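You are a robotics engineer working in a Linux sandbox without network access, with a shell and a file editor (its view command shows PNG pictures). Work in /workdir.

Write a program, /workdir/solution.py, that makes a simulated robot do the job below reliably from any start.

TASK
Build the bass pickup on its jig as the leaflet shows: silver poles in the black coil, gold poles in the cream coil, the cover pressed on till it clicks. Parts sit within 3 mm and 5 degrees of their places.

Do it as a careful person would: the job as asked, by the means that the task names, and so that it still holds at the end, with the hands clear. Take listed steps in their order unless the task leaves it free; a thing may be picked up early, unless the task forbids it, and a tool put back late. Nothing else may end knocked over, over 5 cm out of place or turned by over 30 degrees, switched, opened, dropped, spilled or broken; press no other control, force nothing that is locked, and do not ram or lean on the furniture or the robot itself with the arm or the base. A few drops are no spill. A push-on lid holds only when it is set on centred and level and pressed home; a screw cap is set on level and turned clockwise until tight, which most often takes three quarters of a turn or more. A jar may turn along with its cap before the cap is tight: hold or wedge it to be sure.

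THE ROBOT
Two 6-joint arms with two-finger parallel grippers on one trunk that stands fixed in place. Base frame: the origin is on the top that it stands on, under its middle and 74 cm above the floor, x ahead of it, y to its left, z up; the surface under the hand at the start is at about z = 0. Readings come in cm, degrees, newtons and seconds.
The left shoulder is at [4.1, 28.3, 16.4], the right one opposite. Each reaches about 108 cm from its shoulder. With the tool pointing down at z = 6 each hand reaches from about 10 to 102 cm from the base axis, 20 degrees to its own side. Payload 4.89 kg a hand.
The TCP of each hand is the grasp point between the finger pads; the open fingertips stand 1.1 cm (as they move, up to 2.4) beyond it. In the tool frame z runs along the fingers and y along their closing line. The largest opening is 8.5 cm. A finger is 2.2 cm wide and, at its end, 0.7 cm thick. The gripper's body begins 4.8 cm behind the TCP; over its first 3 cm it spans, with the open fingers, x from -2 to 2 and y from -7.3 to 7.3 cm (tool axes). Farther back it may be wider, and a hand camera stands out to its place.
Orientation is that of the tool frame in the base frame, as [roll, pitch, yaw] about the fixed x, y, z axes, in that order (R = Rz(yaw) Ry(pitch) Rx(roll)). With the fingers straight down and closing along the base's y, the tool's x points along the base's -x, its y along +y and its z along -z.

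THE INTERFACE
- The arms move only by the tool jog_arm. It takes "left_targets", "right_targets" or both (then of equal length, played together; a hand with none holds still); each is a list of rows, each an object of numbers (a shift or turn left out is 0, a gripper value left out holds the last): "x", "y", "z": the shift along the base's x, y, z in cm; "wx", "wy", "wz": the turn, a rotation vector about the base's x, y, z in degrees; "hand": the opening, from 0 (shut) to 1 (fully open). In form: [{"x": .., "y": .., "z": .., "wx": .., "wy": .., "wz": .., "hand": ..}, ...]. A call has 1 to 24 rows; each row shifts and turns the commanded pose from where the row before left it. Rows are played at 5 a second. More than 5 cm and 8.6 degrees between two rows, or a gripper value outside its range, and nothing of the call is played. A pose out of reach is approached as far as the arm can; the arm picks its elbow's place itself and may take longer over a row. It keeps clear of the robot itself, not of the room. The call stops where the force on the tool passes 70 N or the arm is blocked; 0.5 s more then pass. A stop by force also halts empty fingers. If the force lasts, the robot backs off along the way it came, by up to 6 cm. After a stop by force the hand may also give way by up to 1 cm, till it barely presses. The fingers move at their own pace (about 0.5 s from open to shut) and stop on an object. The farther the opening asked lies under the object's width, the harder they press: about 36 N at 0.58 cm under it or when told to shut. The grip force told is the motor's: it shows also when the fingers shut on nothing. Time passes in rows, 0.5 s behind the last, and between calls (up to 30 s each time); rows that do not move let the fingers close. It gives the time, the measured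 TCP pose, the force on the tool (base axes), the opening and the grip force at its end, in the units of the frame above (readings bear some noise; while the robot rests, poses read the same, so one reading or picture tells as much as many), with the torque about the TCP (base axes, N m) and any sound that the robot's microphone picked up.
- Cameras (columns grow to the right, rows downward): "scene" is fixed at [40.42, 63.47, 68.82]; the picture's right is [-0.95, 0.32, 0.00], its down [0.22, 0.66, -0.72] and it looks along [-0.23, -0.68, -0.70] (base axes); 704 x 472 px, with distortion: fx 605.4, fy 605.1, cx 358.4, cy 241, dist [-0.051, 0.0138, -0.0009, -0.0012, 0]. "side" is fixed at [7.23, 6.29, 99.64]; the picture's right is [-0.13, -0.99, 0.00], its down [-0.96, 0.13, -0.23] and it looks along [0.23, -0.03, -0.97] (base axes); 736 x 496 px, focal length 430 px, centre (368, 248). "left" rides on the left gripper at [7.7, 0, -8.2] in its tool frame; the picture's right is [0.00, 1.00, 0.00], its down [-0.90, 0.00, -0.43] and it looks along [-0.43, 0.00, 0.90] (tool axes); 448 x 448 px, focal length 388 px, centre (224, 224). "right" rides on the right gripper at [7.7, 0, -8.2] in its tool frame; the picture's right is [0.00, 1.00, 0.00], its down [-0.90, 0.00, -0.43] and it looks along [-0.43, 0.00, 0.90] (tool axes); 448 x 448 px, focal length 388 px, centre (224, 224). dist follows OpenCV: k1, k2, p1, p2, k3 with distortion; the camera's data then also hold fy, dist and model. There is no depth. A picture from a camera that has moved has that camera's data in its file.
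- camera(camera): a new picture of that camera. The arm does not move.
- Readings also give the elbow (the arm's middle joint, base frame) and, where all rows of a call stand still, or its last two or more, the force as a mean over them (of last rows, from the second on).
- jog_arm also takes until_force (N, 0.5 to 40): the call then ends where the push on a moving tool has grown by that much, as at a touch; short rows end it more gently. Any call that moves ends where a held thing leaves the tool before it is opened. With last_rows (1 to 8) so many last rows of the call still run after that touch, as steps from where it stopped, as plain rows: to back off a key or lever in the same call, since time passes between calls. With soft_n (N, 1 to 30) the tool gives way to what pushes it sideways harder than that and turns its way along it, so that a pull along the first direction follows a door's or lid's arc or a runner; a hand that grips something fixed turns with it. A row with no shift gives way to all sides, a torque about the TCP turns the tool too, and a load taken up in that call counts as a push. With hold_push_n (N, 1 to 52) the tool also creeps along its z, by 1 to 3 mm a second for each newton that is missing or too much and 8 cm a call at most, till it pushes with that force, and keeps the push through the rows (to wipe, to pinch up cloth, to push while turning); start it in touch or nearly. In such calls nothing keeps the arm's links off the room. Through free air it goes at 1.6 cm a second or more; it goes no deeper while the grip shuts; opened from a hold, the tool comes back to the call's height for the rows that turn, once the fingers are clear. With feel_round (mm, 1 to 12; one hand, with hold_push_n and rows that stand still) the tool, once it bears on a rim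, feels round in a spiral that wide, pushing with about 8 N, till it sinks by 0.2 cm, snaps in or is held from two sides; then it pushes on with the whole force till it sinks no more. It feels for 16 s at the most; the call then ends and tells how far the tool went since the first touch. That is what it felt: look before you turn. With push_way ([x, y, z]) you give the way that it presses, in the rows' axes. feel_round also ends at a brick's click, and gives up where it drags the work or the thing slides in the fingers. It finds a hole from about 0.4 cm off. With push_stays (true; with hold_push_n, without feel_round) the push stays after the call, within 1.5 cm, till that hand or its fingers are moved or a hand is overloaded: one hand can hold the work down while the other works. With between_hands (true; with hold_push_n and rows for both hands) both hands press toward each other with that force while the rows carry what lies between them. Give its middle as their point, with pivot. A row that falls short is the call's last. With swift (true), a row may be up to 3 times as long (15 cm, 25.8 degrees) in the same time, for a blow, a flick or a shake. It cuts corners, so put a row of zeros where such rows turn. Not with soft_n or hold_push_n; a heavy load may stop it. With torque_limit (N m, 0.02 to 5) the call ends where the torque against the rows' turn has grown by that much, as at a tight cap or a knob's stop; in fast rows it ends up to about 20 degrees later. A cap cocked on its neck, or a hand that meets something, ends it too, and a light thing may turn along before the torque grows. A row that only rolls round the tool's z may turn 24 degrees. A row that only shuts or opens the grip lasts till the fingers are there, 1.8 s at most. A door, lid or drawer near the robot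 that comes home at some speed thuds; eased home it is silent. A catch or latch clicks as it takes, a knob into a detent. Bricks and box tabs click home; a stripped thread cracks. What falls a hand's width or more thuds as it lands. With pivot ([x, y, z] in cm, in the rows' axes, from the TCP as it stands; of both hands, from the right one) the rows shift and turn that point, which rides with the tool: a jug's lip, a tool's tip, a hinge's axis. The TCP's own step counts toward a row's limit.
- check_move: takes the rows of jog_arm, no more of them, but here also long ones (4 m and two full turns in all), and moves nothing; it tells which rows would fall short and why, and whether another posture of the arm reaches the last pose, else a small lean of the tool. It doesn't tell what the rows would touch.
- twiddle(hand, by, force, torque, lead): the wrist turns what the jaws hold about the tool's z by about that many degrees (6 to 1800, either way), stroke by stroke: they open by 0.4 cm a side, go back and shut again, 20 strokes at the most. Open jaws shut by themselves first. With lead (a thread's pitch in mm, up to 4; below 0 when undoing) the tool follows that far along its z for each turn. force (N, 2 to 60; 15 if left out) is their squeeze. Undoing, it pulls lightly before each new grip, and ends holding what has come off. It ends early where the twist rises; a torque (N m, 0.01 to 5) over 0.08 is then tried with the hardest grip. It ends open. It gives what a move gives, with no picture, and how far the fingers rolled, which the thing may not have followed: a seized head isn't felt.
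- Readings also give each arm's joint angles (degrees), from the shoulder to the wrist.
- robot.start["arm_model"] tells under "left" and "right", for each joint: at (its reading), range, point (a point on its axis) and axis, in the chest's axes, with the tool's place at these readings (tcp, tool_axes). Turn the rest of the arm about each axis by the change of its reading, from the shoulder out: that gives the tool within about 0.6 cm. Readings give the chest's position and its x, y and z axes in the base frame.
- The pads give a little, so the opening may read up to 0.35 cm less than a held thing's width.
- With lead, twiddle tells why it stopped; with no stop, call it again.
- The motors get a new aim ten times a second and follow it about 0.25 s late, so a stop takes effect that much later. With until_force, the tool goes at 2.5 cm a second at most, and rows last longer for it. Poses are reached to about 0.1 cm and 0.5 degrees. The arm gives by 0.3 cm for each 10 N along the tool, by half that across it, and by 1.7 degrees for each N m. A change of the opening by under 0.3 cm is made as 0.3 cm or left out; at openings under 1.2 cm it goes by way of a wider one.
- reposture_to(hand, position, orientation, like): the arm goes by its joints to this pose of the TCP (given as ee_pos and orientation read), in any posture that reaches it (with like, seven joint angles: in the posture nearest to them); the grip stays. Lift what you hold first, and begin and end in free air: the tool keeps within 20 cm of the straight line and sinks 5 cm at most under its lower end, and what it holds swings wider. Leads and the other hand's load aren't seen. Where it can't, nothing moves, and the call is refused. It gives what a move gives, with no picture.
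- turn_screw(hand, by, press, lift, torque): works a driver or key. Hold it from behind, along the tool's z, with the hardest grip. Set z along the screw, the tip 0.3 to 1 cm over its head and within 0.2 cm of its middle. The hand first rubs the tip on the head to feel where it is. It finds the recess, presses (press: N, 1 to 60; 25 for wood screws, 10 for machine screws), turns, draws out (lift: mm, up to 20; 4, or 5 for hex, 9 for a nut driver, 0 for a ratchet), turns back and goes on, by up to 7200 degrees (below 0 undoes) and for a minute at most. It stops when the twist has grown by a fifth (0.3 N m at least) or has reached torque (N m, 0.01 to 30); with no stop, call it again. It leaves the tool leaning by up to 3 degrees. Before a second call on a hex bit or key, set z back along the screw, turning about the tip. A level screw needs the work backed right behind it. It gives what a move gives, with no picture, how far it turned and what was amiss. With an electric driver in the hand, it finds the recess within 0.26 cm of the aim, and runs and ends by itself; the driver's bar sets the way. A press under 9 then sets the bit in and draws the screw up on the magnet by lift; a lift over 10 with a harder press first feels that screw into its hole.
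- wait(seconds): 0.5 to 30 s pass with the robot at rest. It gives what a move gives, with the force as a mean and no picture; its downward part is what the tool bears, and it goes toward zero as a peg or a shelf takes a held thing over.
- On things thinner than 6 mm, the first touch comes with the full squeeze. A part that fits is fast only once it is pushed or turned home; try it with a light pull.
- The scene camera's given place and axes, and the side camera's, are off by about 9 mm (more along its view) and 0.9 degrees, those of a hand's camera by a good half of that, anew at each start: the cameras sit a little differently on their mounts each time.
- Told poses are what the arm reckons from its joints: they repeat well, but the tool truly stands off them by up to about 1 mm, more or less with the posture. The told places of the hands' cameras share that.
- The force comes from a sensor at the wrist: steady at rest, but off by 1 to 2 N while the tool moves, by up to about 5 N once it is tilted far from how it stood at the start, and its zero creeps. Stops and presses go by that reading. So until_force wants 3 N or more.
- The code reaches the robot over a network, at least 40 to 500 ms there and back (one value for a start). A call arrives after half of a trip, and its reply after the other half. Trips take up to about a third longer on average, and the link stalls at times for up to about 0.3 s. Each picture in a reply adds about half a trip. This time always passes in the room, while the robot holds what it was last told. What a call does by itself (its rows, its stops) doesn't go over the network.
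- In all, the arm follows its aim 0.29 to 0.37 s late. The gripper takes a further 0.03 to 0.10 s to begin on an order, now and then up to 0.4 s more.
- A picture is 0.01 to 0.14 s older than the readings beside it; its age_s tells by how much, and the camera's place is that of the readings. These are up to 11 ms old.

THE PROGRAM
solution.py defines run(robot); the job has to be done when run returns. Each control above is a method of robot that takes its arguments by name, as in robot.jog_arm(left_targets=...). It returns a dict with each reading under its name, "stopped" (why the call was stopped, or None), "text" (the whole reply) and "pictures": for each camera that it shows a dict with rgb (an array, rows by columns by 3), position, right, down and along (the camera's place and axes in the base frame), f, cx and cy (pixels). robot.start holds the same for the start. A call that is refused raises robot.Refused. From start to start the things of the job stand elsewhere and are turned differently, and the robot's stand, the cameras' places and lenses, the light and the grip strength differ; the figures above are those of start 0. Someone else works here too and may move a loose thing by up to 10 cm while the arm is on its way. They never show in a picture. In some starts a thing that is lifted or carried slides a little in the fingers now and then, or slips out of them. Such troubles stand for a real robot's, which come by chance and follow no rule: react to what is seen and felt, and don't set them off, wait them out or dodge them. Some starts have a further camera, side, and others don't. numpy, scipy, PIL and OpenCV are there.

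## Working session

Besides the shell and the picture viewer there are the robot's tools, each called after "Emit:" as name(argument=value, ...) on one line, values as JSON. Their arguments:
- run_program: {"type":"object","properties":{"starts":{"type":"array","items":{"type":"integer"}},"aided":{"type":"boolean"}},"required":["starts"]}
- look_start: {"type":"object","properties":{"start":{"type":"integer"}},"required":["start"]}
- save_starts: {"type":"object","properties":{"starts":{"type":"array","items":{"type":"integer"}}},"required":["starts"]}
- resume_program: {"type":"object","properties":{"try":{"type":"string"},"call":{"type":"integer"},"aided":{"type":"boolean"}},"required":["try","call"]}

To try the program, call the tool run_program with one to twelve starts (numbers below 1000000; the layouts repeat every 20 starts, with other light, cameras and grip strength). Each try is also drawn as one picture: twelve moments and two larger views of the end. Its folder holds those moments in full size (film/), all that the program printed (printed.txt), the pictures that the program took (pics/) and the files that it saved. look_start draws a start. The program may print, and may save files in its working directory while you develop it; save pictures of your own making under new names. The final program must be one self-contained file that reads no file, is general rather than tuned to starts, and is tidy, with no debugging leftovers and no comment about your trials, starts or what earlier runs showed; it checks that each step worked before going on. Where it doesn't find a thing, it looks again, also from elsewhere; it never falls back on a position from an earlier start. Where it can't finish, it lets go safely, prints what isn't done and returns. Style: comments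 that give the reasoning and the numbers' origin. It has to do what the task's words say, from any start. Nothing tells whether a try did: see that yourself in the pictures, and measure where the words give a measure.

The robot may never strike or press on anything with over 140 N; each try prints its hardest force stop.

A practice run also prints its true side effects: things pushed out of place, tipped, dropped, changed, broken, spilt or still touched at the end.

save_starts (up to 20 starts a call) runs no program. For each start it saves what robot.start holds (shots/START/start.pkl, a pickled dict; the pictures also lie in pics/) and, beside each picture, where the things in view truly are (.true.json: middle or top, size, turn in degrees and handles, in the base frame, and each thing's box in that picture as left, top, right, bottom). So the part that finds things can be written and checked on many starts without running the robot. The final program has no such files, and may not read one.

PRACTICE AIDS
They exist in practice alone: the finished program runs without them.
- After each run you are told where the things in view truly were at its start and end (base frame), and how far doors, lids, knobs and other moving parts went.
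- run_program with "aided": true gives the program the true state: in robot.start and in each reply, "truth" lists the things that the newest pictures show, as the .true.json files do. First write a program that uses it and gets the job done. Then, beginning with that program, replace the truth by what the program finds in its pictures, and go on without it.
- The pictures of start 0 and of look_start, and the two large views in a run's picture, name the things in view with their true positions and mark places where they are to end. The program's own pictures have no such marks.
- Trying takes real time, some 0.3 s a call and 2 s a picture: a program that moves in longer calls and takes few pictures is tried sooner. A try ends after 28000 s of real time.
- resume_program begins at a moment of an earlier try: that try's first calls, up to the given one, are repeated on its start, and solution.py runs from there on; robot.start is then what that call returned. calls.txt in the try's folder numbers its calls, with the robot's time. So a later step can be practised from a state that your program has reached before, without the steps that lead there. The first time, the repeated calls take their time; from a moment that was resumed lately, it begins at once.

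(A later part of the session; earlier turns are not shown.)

```bash
cd /workdir; cat src/g_handling.py
```

```text
# ---------------------------------------------------------------- picking up and putting down

LIFT = 6.0                # parts are lifted this far: the finished pickup is 4.75 cm tall
SPARE, TIGHT = 1.2, 0.55  # the fingers open this much wider than the part, with room and without

# A way to take a thing: how unwelcome it is, the tool's pose in the thing's frame, the width that is
# gripped, and whether the part can go straight to its seat like this or has to be put down first.
Grip = collections.namedtuple("Grip", "cost pose width direct")


def grip_at(tip, yaw, lean, width):
    """The tool's pose that has the middle of the fingertips at this point."""
    return backed_off(tool_pose(tip, yaw, lean), tip_reach(width))


def upright_grips(step):
    """Off-centre, leaning and high grips cost more; the worst only serve to get a part out of a tight spot."""
    if step.shape is POLE:
        return [Grip(0.006 * abs(lean), grip_at([0, 0, step.tip], yaw, lean, step.width), step.width, True)
                for yaw in range(0, 360, 15) for lean in (0, 12, -12, 24, -24, 34, -34)]
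    grips = []
    for yaw, x, lean, rise in itertools.product((0, 180), range(-3, 4), (0, 10, -10, 20, -20, 32, -32, -45), (0, 0.6)):
        if step.tip + rise < step.top - 0.25:
            # Leaning lowers a corner of the 2.2 cm wide fingertip, so the tip is raised by as much.
            tip = [x, 0, step.tip + rise + 1.1 * abs(np.sin(np.radians(lean)))]
            direct = abs(x) <= 2 and abs(lean) <= 20
            cost = 0.1 * abs(x) + 0.03 * abs(lean) + rise + (not direct)
            grips.append(Grip(cost, grip_at(tip, yaw, lean, step.width), step.width, direct))
    return grips


def lying_grips(thing):
    """Grips for a part on its side, by which it can be stood up again."""
    _, width, height = thing.shape.size
    up = thing.pose[2, :3]
    # `lie` is a frame in the part's middle with z on top and y the level way across it.
    if thing.shape is POLE:
        lie = pose(z=height / 2, yaw=np.degrees(np.arctan2(up[1], up[0])), pitch=90)
        # The fingertips' lower corners take the pole 0.55 cm from one end. Leaning the opposite way then
        # stands it on the other end; the camera allows 35 degrees to its side, the wrist 55 to the other.
        return [Grip(cost, lie @ pose(yaw=yaw) @ grip_at([-0.55 * np.sign(lean), 0, -0.35], 0, lean, 0.95)
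                     @ pose(x=-1.1 * np.sign(lean)), 0.95, False)
                for yaw in (0, 180) for lean, cost in [(-55, 0), (-47, 0.05), (35, 0.1), (-20, 1), (1, 1), (20, 1)]]
    lie = pose(z=height / 2, roll=-90 * np.sign(up[1]))
    return [Grip(0.1 * abs(x) + 0.03 * abs(lean), lie @ grip_at([x, 0, max(width / 2 - 1.2, -0.2)], yaw, lean, height),
                 height, False) for yaw in (0, 180) for x in range(-3, 4) for lean in (0, 15, -15)]


def room_for(bench, tool, points, thing):
    """How far the points stay from other things, here and on the way in along the fingers and out upward."""
    swept = np.vstack([carry(T, points) for T in (tool, backed_off(tool, 3), backed_off(tool, LIFT), raised(tool, 3))])
    # The tall things are known less exactly.
    return min(distance_to(swept, bench.solids(tool, thing)), distance_to(swept, [tall.solid for tall in bench.tall]) - 0.5)


def plan_grip(bench, thing, grips):
    """The hand, the grip, the opening to come with and the path to over the thing; or None."""
    options = {hand: [] for hand in bench.hands}
    for grip in grips:
        tool = thing.pose @ grip.pose
        hands = [hand for hand in bench.hands if hand.suits(tool)]
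        if not hands or carry(tool, hand_skin(grip.width))[:, 2].min() < 0.03:
            continue
        for spare in SPARE, TIGHT:
            room = room_for(bench, tool, hand_skin(grip.width + spare), thing)
            if room > 0:
                cost = grip.cost + (SPARE - spare) / 2 - min(room, 0.6)
                cost += sum(abs(tool - T).max() < 0.4 for T in bench.failed_grips)
                for hand in hands:
                    # The far arm has to reach round the mast and the near arm's base.
                    bias = abs(hand.twist(tool)) / 1500 - 0.006 * hand.outward * tool[1, 3]
                    options[hand].append((cost + bias, grip, grip.width + spare))
                break
    for choices in options.values():
        choices.sort(key=lambda option: option[0])
    for hand in sorted(filter(options.get, options), key=lambda hand: options[hand][0][0]):
        bench.make_way(hand, thing.pose)
        for _, grip, gap in options[hand][:40]:
            tool = thing.pose @ grip.pose
            path = bench.route(hand, backed_off(tool, LIFT), tool)
            if path:
                note("plan", hand.side, thing.name, thing.pose[:3, 3].round(1), "tilt %.0f cost %.2f" % (tilt_of(thing.pose), _), "lean %.0f" % (180 - tilt_of(tool)), round(gap - grip.width, 1), grip.direct)
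                return hand, grip, gap, path
    note("no plan", thing.name, thing.pose[:3, 3].round(1), [len(o) for o in options.values()])
    return None


def see_close(bench, hand, thing):
    """Measures a loose thing from just above, and returns the picture."""
    view, solids = hand.look(), bench.solids(thing.pose, thing)
    if thing.views:
        T, _ = fit(thing.shape, thing.pose, thing.views + [view], FREE, solids)
        quality = fit_close(thing.shape, T, [view], FREE / 20, solids, reach=3)[1]
    else:
        T, quality = fit_close(thing.shape, thing.pose, [view], FLAT, solids)
    note("close", thing.name, name_by_colour(thing.shape, T, [view], solids), round(quality, 2), step_of(inv(thing.pose) @ T), colour_at(carry(T, thing.shape.spots), [view], solids).round(2))
    if quality < 0.55:
        raise Setback(f"the {thing.name} isn't where it was")
    thing.pose = T
    return view


def pick_up(bench, wanted, thing, hand, grip, gap, path):
    """Lifts the thing. False where, from close by, it isn't the wanted part or needs another plan."""
    planned = thing.pose
    hand.move(*path, gap=gap)
    view = see_close(bench, hand, thing)
    if not thing.lying:
        name = name_by_colour(thing.shape, thing.pose, [view])
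        if not name:
            raise Setback(f"what looked like the {wanted} is something else")
        thing.name, thing.seen_close = name, True
    if thing.name != wanted or apart(thing.pose, planned) > 0.8:
        return False
    tool = thing.pose @ grip.pose
    bench.failed_grips.append(tool)  # until it has worked
    hand.move(backed_off(tool, 2.5))
    if hand.probe(2.5 * tool[:3, 2]):
        raise Setback(f"the fingers touched something beside the {thing.name}")
    planned = thing.pose
    see_close(bench, hand, thing)  # it may have been moved while the fingers came down
    if apart(thing.pose, planned) > 0.5:
        raise Setback(f"the {thing.name} has moved")
    hand.set_gap(0)
    note("gap", hand.gap, grip.width)
    if not -0.4 < hand.gap - grip.width < 0.2:  # the pads give by up to 0.35 cm
        raise Setback(f"the fingers missed the {thing.name}")
    # The jaws centre and square the part; they leave its place along and up the pads as it was.
    held, middle = inv(grip.pose), [0, 0, thing.shape.size[2] / 2]
    shift = carry(inv(hand.tool) @ thing.pose, middle) - carry(held, middle)
    hand.thing, hand.held = thing, shifted(held, shift * [1, 0, 1])
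    bench.loose.remove(thing)
    bench.failed_grips.pop()
    hand.move(raised(tool, 1.0), raised(tool, LIFT), step=1.5)
    return True


def put_down(bench, hand):
    """Sets what the hand holds on a free spot nearby, upright or so nearly that it rights itself."""
    if hand.held[2, 2] > 0.1:  # a pole that was lying; its two ends are alike
        hand.held = hand.held @ pose(z=hand.thing.shape.size[2], roll=180)
    upright = inv(hand.held)
    axis = np.cross(upright[:3, 2], -UP)
    lean = np.degrees(np.arcsin(min(np.linalg.norm(axis), 1)))
    # A pole falls back on its end from up to 21 degrees, the others on their faces from 60 or more.
    # Failing that, the part is laid down as it was taken, where there is more room to take it again.
    tilts = [0, 10] if hand.thing.shape is POLE else [0, 45]
    points = np.vstack([hand_skin(round(hand.gap + SPARE, 1)), hand.outside])
    spots = sorted(grid(range(18, 42, 3), range(-30, 31, 3), 0), key=lambda spot: np.linalg.norm(spot[:2] - hand.tool[:2, 3]))
    for tilt in [tilt for tilt in tilts if tilt < lean] + [lean]:
        turned = nudge(np.r_[0, 0, 0, np.radians(tilt) * axis / (np.linalg.norm(axis) + 1e-9)]) @ upright
        lowest = carry(turned, points)[:, 2].min()
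        if carry(turned @ hand.held, hand.thing.shape.skin)[:, 2].min() - lowest > 0.6 and tilt < lean:
            continue  # the hand would touch down long before the part
        first = yaw_of(hand.tool @ FINGERS_DOWN) - yaw_of(turned @ FINGERS_DOWN)
        tools = (pose(*spot - lowest * UP, first + yaw) @ turned for spot in spots for yaw in (0, 60, -60, 120, -120, 180))
        roomy = (tool for tool in tools if hand.suits(tool) and room_for(bench, tool, points, hand.thing) > 2.0)
        for tool in itertools.islice(roomy, 25):
            bench.make_way(hand, tool)
            path = bench.route(hand, raised(tool, 0.8), tool)
            if path:
                note("put down", hand.thing.name, tilt, lean, tool[:3, 3].round(1))
                hand.move(*path)
                hand.probe(-0.8 * UP)
                return hand.let_go(SPARE)
    raise Unfinished(f"there is no room to put the {hand.thing.name} down")


def get_clear(bench, hand):
    """After a setback: empties the hand and lifts it off the work."""
    if hand.thing:
        hand.move(raised(hand.aim, 3), step=1.0)
        put_down(bench, hand)
    elif carry(hand.tool, hand.outside)[:, 2].min() < LIFT:
        hand.let_go(0.5)
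```

```bash
cd /workdir; cat src/h_job.py; cat dev/debug.py; cat dev/build.sh
```

```text
# ---------------------------------------------------------------- the job

# One step of the leaflet.
#   base, seat:      the index of the built thing that takes the part, and the part's place on that
#   width, tip, top: the part is gripped across this width, with the fingertips this high on a side that ends at top
#   mouth, floor:    how far over the seat the part can first catch on something, and the fingers
#   slack:           a part that bears on something within this of its depth is in, one that is higher has caught
Step = collections.namedtuple("Step", "name shape base seat width tip top mouth floor slack")

STEPS = [
    # The plate is too thin to pinch off the bench, so it is taken by its two rails.
    Step("plate", PLATE, 0, pose(z=JIG_TOP), 4.5, 0.28, RAIL_TOP, JIG_PIN_TOP - JIG_TOP, 0, 0.3),
    # The magnet lies between stops that are 0.24 cm high.
    Step("magnet", MAGNET, 1, pose(z=PLATE_TOP), 1.2, 0.18, 0.6, 0.24, 0, 0.13),
    Step("black coil", COIL, 1, pose(y=ROW_Y, z=RAIL_TOP), 2.3, 0.15, 1.3, PLATE_PIN_TOP - RAIL_TOP, 0, 0.3),
    # No finger fits between the coils: the second is held by its top, started on its pins and let go.
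    Step("cream coil", COIL, 1, pose(y=-ROW_Y, z=RAIL_TOP), 2.3, 0.9, 1.3, 1.3, 1.3, 0.15),
    # A pole stands on the plate, 1.9 cm under the coil's top, where the fingers must stop.
    *(Step(name, POLE, base, pose(x=x, z=PLATE_TOP - RAIL_TOP), 0.95, 1.45, 2.2, 1.9, 1.9, 0.6)
      for name, base in (("silver pole", 3), ("gold pole", 4)) for x in HOLES_X),
    # The cover first bears on its catches, 0.17 cm over home.
    Step("cover", COVER, 1, pose(z=PLATE_TOP), 5.38, 1.0, 2.15, 2.2, 0, 0.4),
]

BUILT = np.array([0.3, 0.3, 0.002, 1e-4, 1e-4, 0.02])  # leeway of a part that sits in its seat


def choose(bench, step):
    """The loose thing to try next; a fallen one first, as it may be in the way.

    From afar a pole's colour can deceive, so any pole may be worth a close look.
    """
    for shift in 0.0, 4.0, None:
        things = [thing for thing in bench.loose if thing.tries < 5
                  and (thing.name == step.name or thing.shape is step.shape is POLE and not thing.seen_close)]
        if things:
            return min(things, key=lambda thing: (thing.name != step.name, thing.tries // 2, not thing.views))
        if shift is not None:
            bench.survey(step, shift)
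    raise Unfinished(f"no {step.name} was found that can be taken")


def see_held(hand, view):
    """Measures how the part sits in the fingers.

    One picture tells little about depth, so the part is taken to be as deep in the fingers as before,
    unless the picture agrees clearly better with its having slid down and swung between the pads.
    """
    thing, guess = hand.thing, hand.tool @ hand.held
    # Only the larger parts have enough edges to tell a shift along the pads from one in depth.
    along = 0.03 if thing.shape in (POLE, MAGNET) else 0.3
    T, quality = fit_close(thing.shape, guess, [view], np.array([along, 0.3, 0.01, 0.03, 0.005, 0.03]), reach=4)
    note("held", round(quality, 2), step_of(inv(guess) @ T))
    pads = hand.tool @ pose(z=1.5)
    fits = [fit_close(thing.shape, raised(pads @ pose(pitch=swing) @ inv(pads) @ guess, -drop), [view],
                      np.array([along, 0.3, 1.0, 0.03, 0.2, 0.03]), reach=6)
            for drop in (0, 0.3, 0.6, 0.9) for swing in (0, 8, -8, 16, -16)]
    slid, slid_quality = max(fits, key=lambda result: result[1])
    change = abs(step_of(inv(guess) @ slid))
    if slid_quality > quality + 0.1 and (change[:3].max() > 0.2 or change[4] > np.radians(4)):
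        T, quality = slid, slid_quality
        note("slid", round(quality, 2), step_of(inv(guess) @ T))
    if quality < 0.5:
        raise Setback(f"the {thing.name} has shifted in the fingers")
    thing.pose, hand.held = T, inv(hand.tool) @ T


def see_seat(bench, step, view, thing):
    """The seat's pose in this picture: the jig is measured first, then the part that bears the seat."""
    jig, quality = fit(JIG, bench.jig.pose, [view], JIG_LEEWAY,
                       [other.solid for other in bench.built[1:] + [thing]], reach=6)
    note("jig", round(quality, 2), step_of(inv(bench.jig.pose) @ jig))
    if quality > 0.6:
        shift = jig @ inv(bench.jig.pose)
        for other in bench.built:
            other.pose = shift @ other.pose
    base = bench.built[step.base]
    if step.base:
        solids = [other.solid for other in bench.built[1:] + [thing] if other is not base]
        T, quality = fit(base.shape, base.pose, [view], BUILT, solids, reach=4)
        note("base", round(quality, 2), step_of(inv(base.pose) @ T))
        if quality > 0.6:
            base.pose = T
    return base.pose @ step.seat


def line_up(bench, step, hand, turn, hover):
    """Lines the part up over its seat by sight. Returns the tool's pose with the part home."""
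    for _ in range(3):
        view = hand.look()
        see_held(hand, view)
        seat = see_seat(bench, step, view, hand.thing) @ turn
        home = seat @ inv(hand.held)
        error = step_of(inv(seat) @ hand.thing.pose)
        note("error", error)
        # Part and seat are seen in one picture, so so small a rest can be made up blind.
        if np.linalg.norm(error[:2]) < 0.25 and np.linalg.norm(error[3:]) < 0.03:
            break
        hand.move(raised(home, hover))
    return home


def press_to_click(hand, most):
    """Pushes down, 7 N harder each time, until the cover clicks or the push has grown by `most`."""
    unloaded = hand.force[2]
    for _ in range(6):
        if "snap" in hand.heard or hand.force[2] - unloaded > most:
            break
        hand.move(raised(hand.aim, -0.2))
        note("press", hand.force, hand.tool[2, 3].round(2), hand.heard)


def set_in(bench, step, hand):
    """Carries the part over its seat, lines it up there and sets it in by touch."""
    seat, hover = bench.built[step.base].pose @ step.seat, step.mouth + 0.7
    # Every part fits either way round; a pole's frame is turned so that the fingers close across the coil.
    if step.shape is POLE:
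        hand.held = hand.held @ pose(yaw=yaw_of(inv(hand.held) @ FINGERS_DOWN))
    for turn in sorted((pose(), pose(yaw=180)), key=lambda T: abs(hand.twist(seat @ T @ inv(hand.held)))):
        tool = raised(seat @ turn @ inv(hand.held), hover)
        bench.make_way(hand, tool)
        path = bench.route(hand, raised(tool, max(0, LIFT - seat[2, 3] - hover)), tool)
        if path:
            break
    else:
        raise Setback(f"the {step.name} can't be brought to the jig in this grip")
    hand.move(*path, tool)
    hand.heard = ""
    for _ in range(3):
        home = line_up(bench, step, hand, turn, hover)
        fingertips = carry(inv(hand.held), np.vstack([corners_of(pad) for pad in finger_boxes(step.width)[:2]]))
        depth = home[2, 3] + max(0, step.floor - fingertips[:, 2].min())
        hand.move(raised(home, step.mouth + 0.25))
        hand.lower(depth - 0.5)
        note("set", round(hand.tool[2, 3] - depth, 2), "let go", round(depth - home[2, 3], 2), hand.force)
        if hand.tool[2, 3] > depth + step.slack:
            hand.feel()
            hand.lower(depth - 0.5)
            note("felt", round(hand.tool[2, 3] - depth, 2), hand.force, step_of(inv(home) @ hand.tool))
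        if hand.tool[2, 3] < depth + step.slack:
            if step.shape is COVER:
                press_to_click(hand, 20)  # harder, and it slides in the fingers
            hand.ease()
            return hand.let_go(TIGHT)
        hand.move(raised(hand.aim, home[2, 3] + hover - hand.tool[2, 3]), raised(home, hover), step=1.0)
    raise Setback(f"the {step.name} doesn't go in")


def bear_on(bench, hand, shape, seat):
    """Bears with the shut fingertips on the middle of a part in its seat. Returns how high over home it is."""
    tools = [seat @ grip_at([0, 0, shape.size[2]], yaw, 0, 0) for yaw in (0, 180)]
    tool = min(tools, key=lambda tool: abs(hand.twist(tool)))
    path = bench.route(hand, raised(tool, 1.5), tool)
    if not path:
        raise Setback("the fingertips can't get to the seat")
    hand.move(*path, gap=0)
    hand.lower(tool[2, 3] - 0.8)
    note("bear", round(hand.tool[2, 3] - tool[2, 3], 2), hand.force)
    return hand.tool[2, 3] - tool[2, 3]


def is_seated(bench, step, hand, thing):
    """Whether the part that has left the hand sits in its seat."""
    hand.set_gap(FULL_GAP)
    views = [hand.look()]
    thing.pose = bench.built[step.base].pose @ step.seat
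    thing.pose = seat = see_seat(bench, step, views[0], thing)
    solids = [other.solid for other in bench.built]
    if step.shape is POLE:
        leeway = np.array([0.02, 0.02, 1.0, 1e-4, 1e-4, 1e-4])  # the hole leaves it only its height to differ in
    else:
        leeway = FREE
        views += bench.views_from(hand, [viewpoint(seat[:3, 3], 19, yaw * hand.outward, 0) for yaw in (0, 30, -30)], 1)
    T, quality = fit_close(step.shape, seat, views, leeway, solids)
    corners = corners_of(step.shape.boxes[0])
    off = abs(carry(T, corners) - carry(seat, corners)).max(0)
    there = quality > 0.6 and off[:2].max() < 0.3 and name_by_colour(step.shape, T, views, solids)
    note("seated?", step.name, there, round(quality, 2), off.round(2), step_of(inv(seat) @ T))
    if step.shape is COVER:
        if "snap" not in hand.heard and there and off[2] < 0.6:
            bear_on(bench, hand, COVER, seat)
            press_to_click(hand, 32)  # 40 N in all; a push fit takes up to 30
            hand.move(raised(hand.aim, 5))
        return "snap" in hand.heard
    if step.shape is POLE:
        # A pole's top stands 0.3 cm over its hole. Where it mirrors something dark, touch has to tell.
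        if there and off[2] < 0.15 and colour_at(carry(T, POLE.spots), views)[0] > 0.4:
            return True
        height = bear_on(bench, hand, POLE, seat)
        hand.move(raised(hand.aim, 5))
        if height > 0.2:  # caught in its hole, where no search would find it
            thing.pose = raised(seat, height)
            bench.loose.append(thing)
        return abs(height) < 0.16
    thing.pose, _ = fit(step.shape, seat, views[:1], BUILT, solids, reach=4)
    return there and off[2] < 0.22  # the lowest thing to catch on is a magnet's stop


def do_step(bench, step):
    """Tries until the part sits, and returns the hand that did it. Each round first sees what came of the last."""
    hand = thing = None
    for _ in range(20):
        try:
            if thing:
                get_clear(bench, hand)
                lifted = thing not in bench.loose
                if lifted and apart(thing.pose, bench.built[step.base].pose @ step.seat) < 3:
                    if is_seated(bench, step, hand, thing):
                        bench.built.append(thing)
                        return hand
                if not lifted or thing not in bench.loose:
                    bench.look_round(hand, thing.pose, step)
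                thing = None
            chosen = choose(bench, step)
            plan = plan_grip(bench, chosen, lying_grips(chosen) if chosen.lying else upright_grips(step))
            chosen.tries += 1 if plan else 2
            if plan and pick_up(bench, step.name, thing := chosen, hand := plan[0], *plan[1:]):
                if plan[1].direct:
                    set_in(bench, step, hand)
                else:
                    put_down(bench, hand)
            else:
                thing = None
        except Setback as setback:
            print(f"Setback: {setback}.")
            note("SETBACK", setback)
    raise Unfinished(f"the {step.name} couldn't be put in place")


def run(robot):
    bench = Bench(robot)
    try:
        bench.get_ready()
        plates = [thing.pose for thing in bench.loose if thing.shape is PLATE]
        for step in STEPS:
            note("=====", step.name)
            hand = do_step(bench, step)
            if plates:
                bench.look_round(hand, plates.pop())  # the plate may have hidden other things
        print("The pickup is built and its cover has clicked.")
    except (Unfinished, Setback, robot.Refused) as reason:
        undone = dict.fromkeys(step.name for step in STEPS[max(len(bench.built) - 1, 0):])
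        print(f"Stopped: {reason}. Not done: {', '.join(undone)}.")
    for hand in bench.hands:
        try:
            get_clear(bench, hand)
            bench.park(hand)
        except (Unfinished, Setback, robot.Refused) as reason:
            print(f"The {hand.side} hand isn't clear: {reason}.")


# ======================= development only
import pickle, time
_log = open("notes.txt", "w")
_shots = []
def note(*a):
    out = []
    for x in a:
        if isinstance(x, np.ndarray) and x.shape == (6,):
            x = "[%.2f %.2f %.2f | %.1f %.1f %.1f]" % (*x[:3], *np.degrees(x[3:]))
        out.append(str(x))
    print("#%d" % (len(_shots) - 1), *out, file=_log, flush=True)
_look = Hand.look
def _look2(self):
    r = self.robot.camera(camera=self.side)
    v = View(r["pictures"][self.side], self.lens, self.tool, self.gap)
    v.number = len(_shots)
    _shots.append(dict(side=self.side, pic=r["pictures"][self.side], tool=self.tool, gap=self.gap, truth=r.get("truth"), lens=self.lens, fits=[]))
    return v
Hand.look = _look2
_fit = fit
def fit(shape, guess, views, leeway, solids=(), reach=10, lens=None):
    T, q = _fit(shape, guess, views, leeway, solids, reach, lens)
    if not lens and len(_shots[views[-1].number]["fits"]) < 12:
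        name = [k for k, s in globals().items() if s is shape][0]
        _shots[views[-1].number]["fits"].append(dict(shape=name, guess=guess, T=T, q=q, leeway=leeway, solids=list(solids)))
    return T, q
_run = run
def run(robot):
    try:
        _run(robot)
    except Unfinished as e:
        print("UNFINISHED", e)
    finally:
        for s in _shots:
            s["lens"] = dict(vars(s["lens"]))
        pickle.dump(_shots, open("shots.pkl", "wb"))
        print("pictures", len(_shots), "cpu", round(time.process_time()))

_calls = open("moves.txt", "w")
_jog = Hand.jog
def _jog2(self, rows, **o):
    want = rows[-1][1]
    try:
        r = _jog(self, rows, **o)
    except Setback:
        print("#%d SLIP" % (len(_shots) - 1), self.tool[:3, 3].round(2), self.gap, self.reply["stopped"], self.reply.get("heard"), file=_calls, flush=True)
        raise
    d = self.tool[:3, 3] - want[:3, 3]
    print("#%d t%.1f" % (len(_shots) - 1, self.reply["t"]), self.side[0], len(rows), o, "at", self.tool[:3, 3].round(2), "yaw %.0f tw %.0f/%.0f" % (yaw_of(self.tool @ FINGERS_DOWN), self.twist(self.tool), self.reply[self.side + "_joint angles"][6]), "off", d.round(2), np.degrees(step_of(self.tool @ inv(want))[3:]).round(1), "gap", self.gap, "F", self.force, r and r[:200], [l for l in self.reply["text"].split("\n") if any(k in l for k in ("sound", "click", "short", "thud", "heard"))], file=_calls, flush=True)
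    return r
Hand.jog = _jog2
def _can(self, path):
    rows = [row for row, _ in self.rows(path, 18.0, 45.0)]
    if not 0 < len(rows) <= 24: return not rows
    t = self.robot.check_move(**{self.side + "_targets": rows})["text"]
    ok = "every row is in reach" in t
    if not ok: print("CHECK", self.side, len(rows), path[-1][:3, 3].round(1), "yaw %.0f tilt %.0f tw %.0f" % (yaw_of(path[-1] @ FINGERS_DOWN), tilt_of(path[-1] @ FINGERS_DOWN), self.twist(path[-1])), t[:500].replace("\n", " "), file=_calls, flush=True)
    return ok
Hand.can_follow = _can
#!/bin/bash
cd /workdir; cat src/*.py "$@" > solution.py; cat src/*.py > dev/sol.py; python3 -m py_compile solution.py
```

```bash
cd /workdir; bash dev/build.sh dev/debug.py; ls runs | tail -15
```

```text
011_start6
011_start7
011_start8
012_start10
012_start11
012_start12
012_start13
012_start14
012_start15
012_start16
012_start17
012_start18
012_start19
012_start3
012_start9
```

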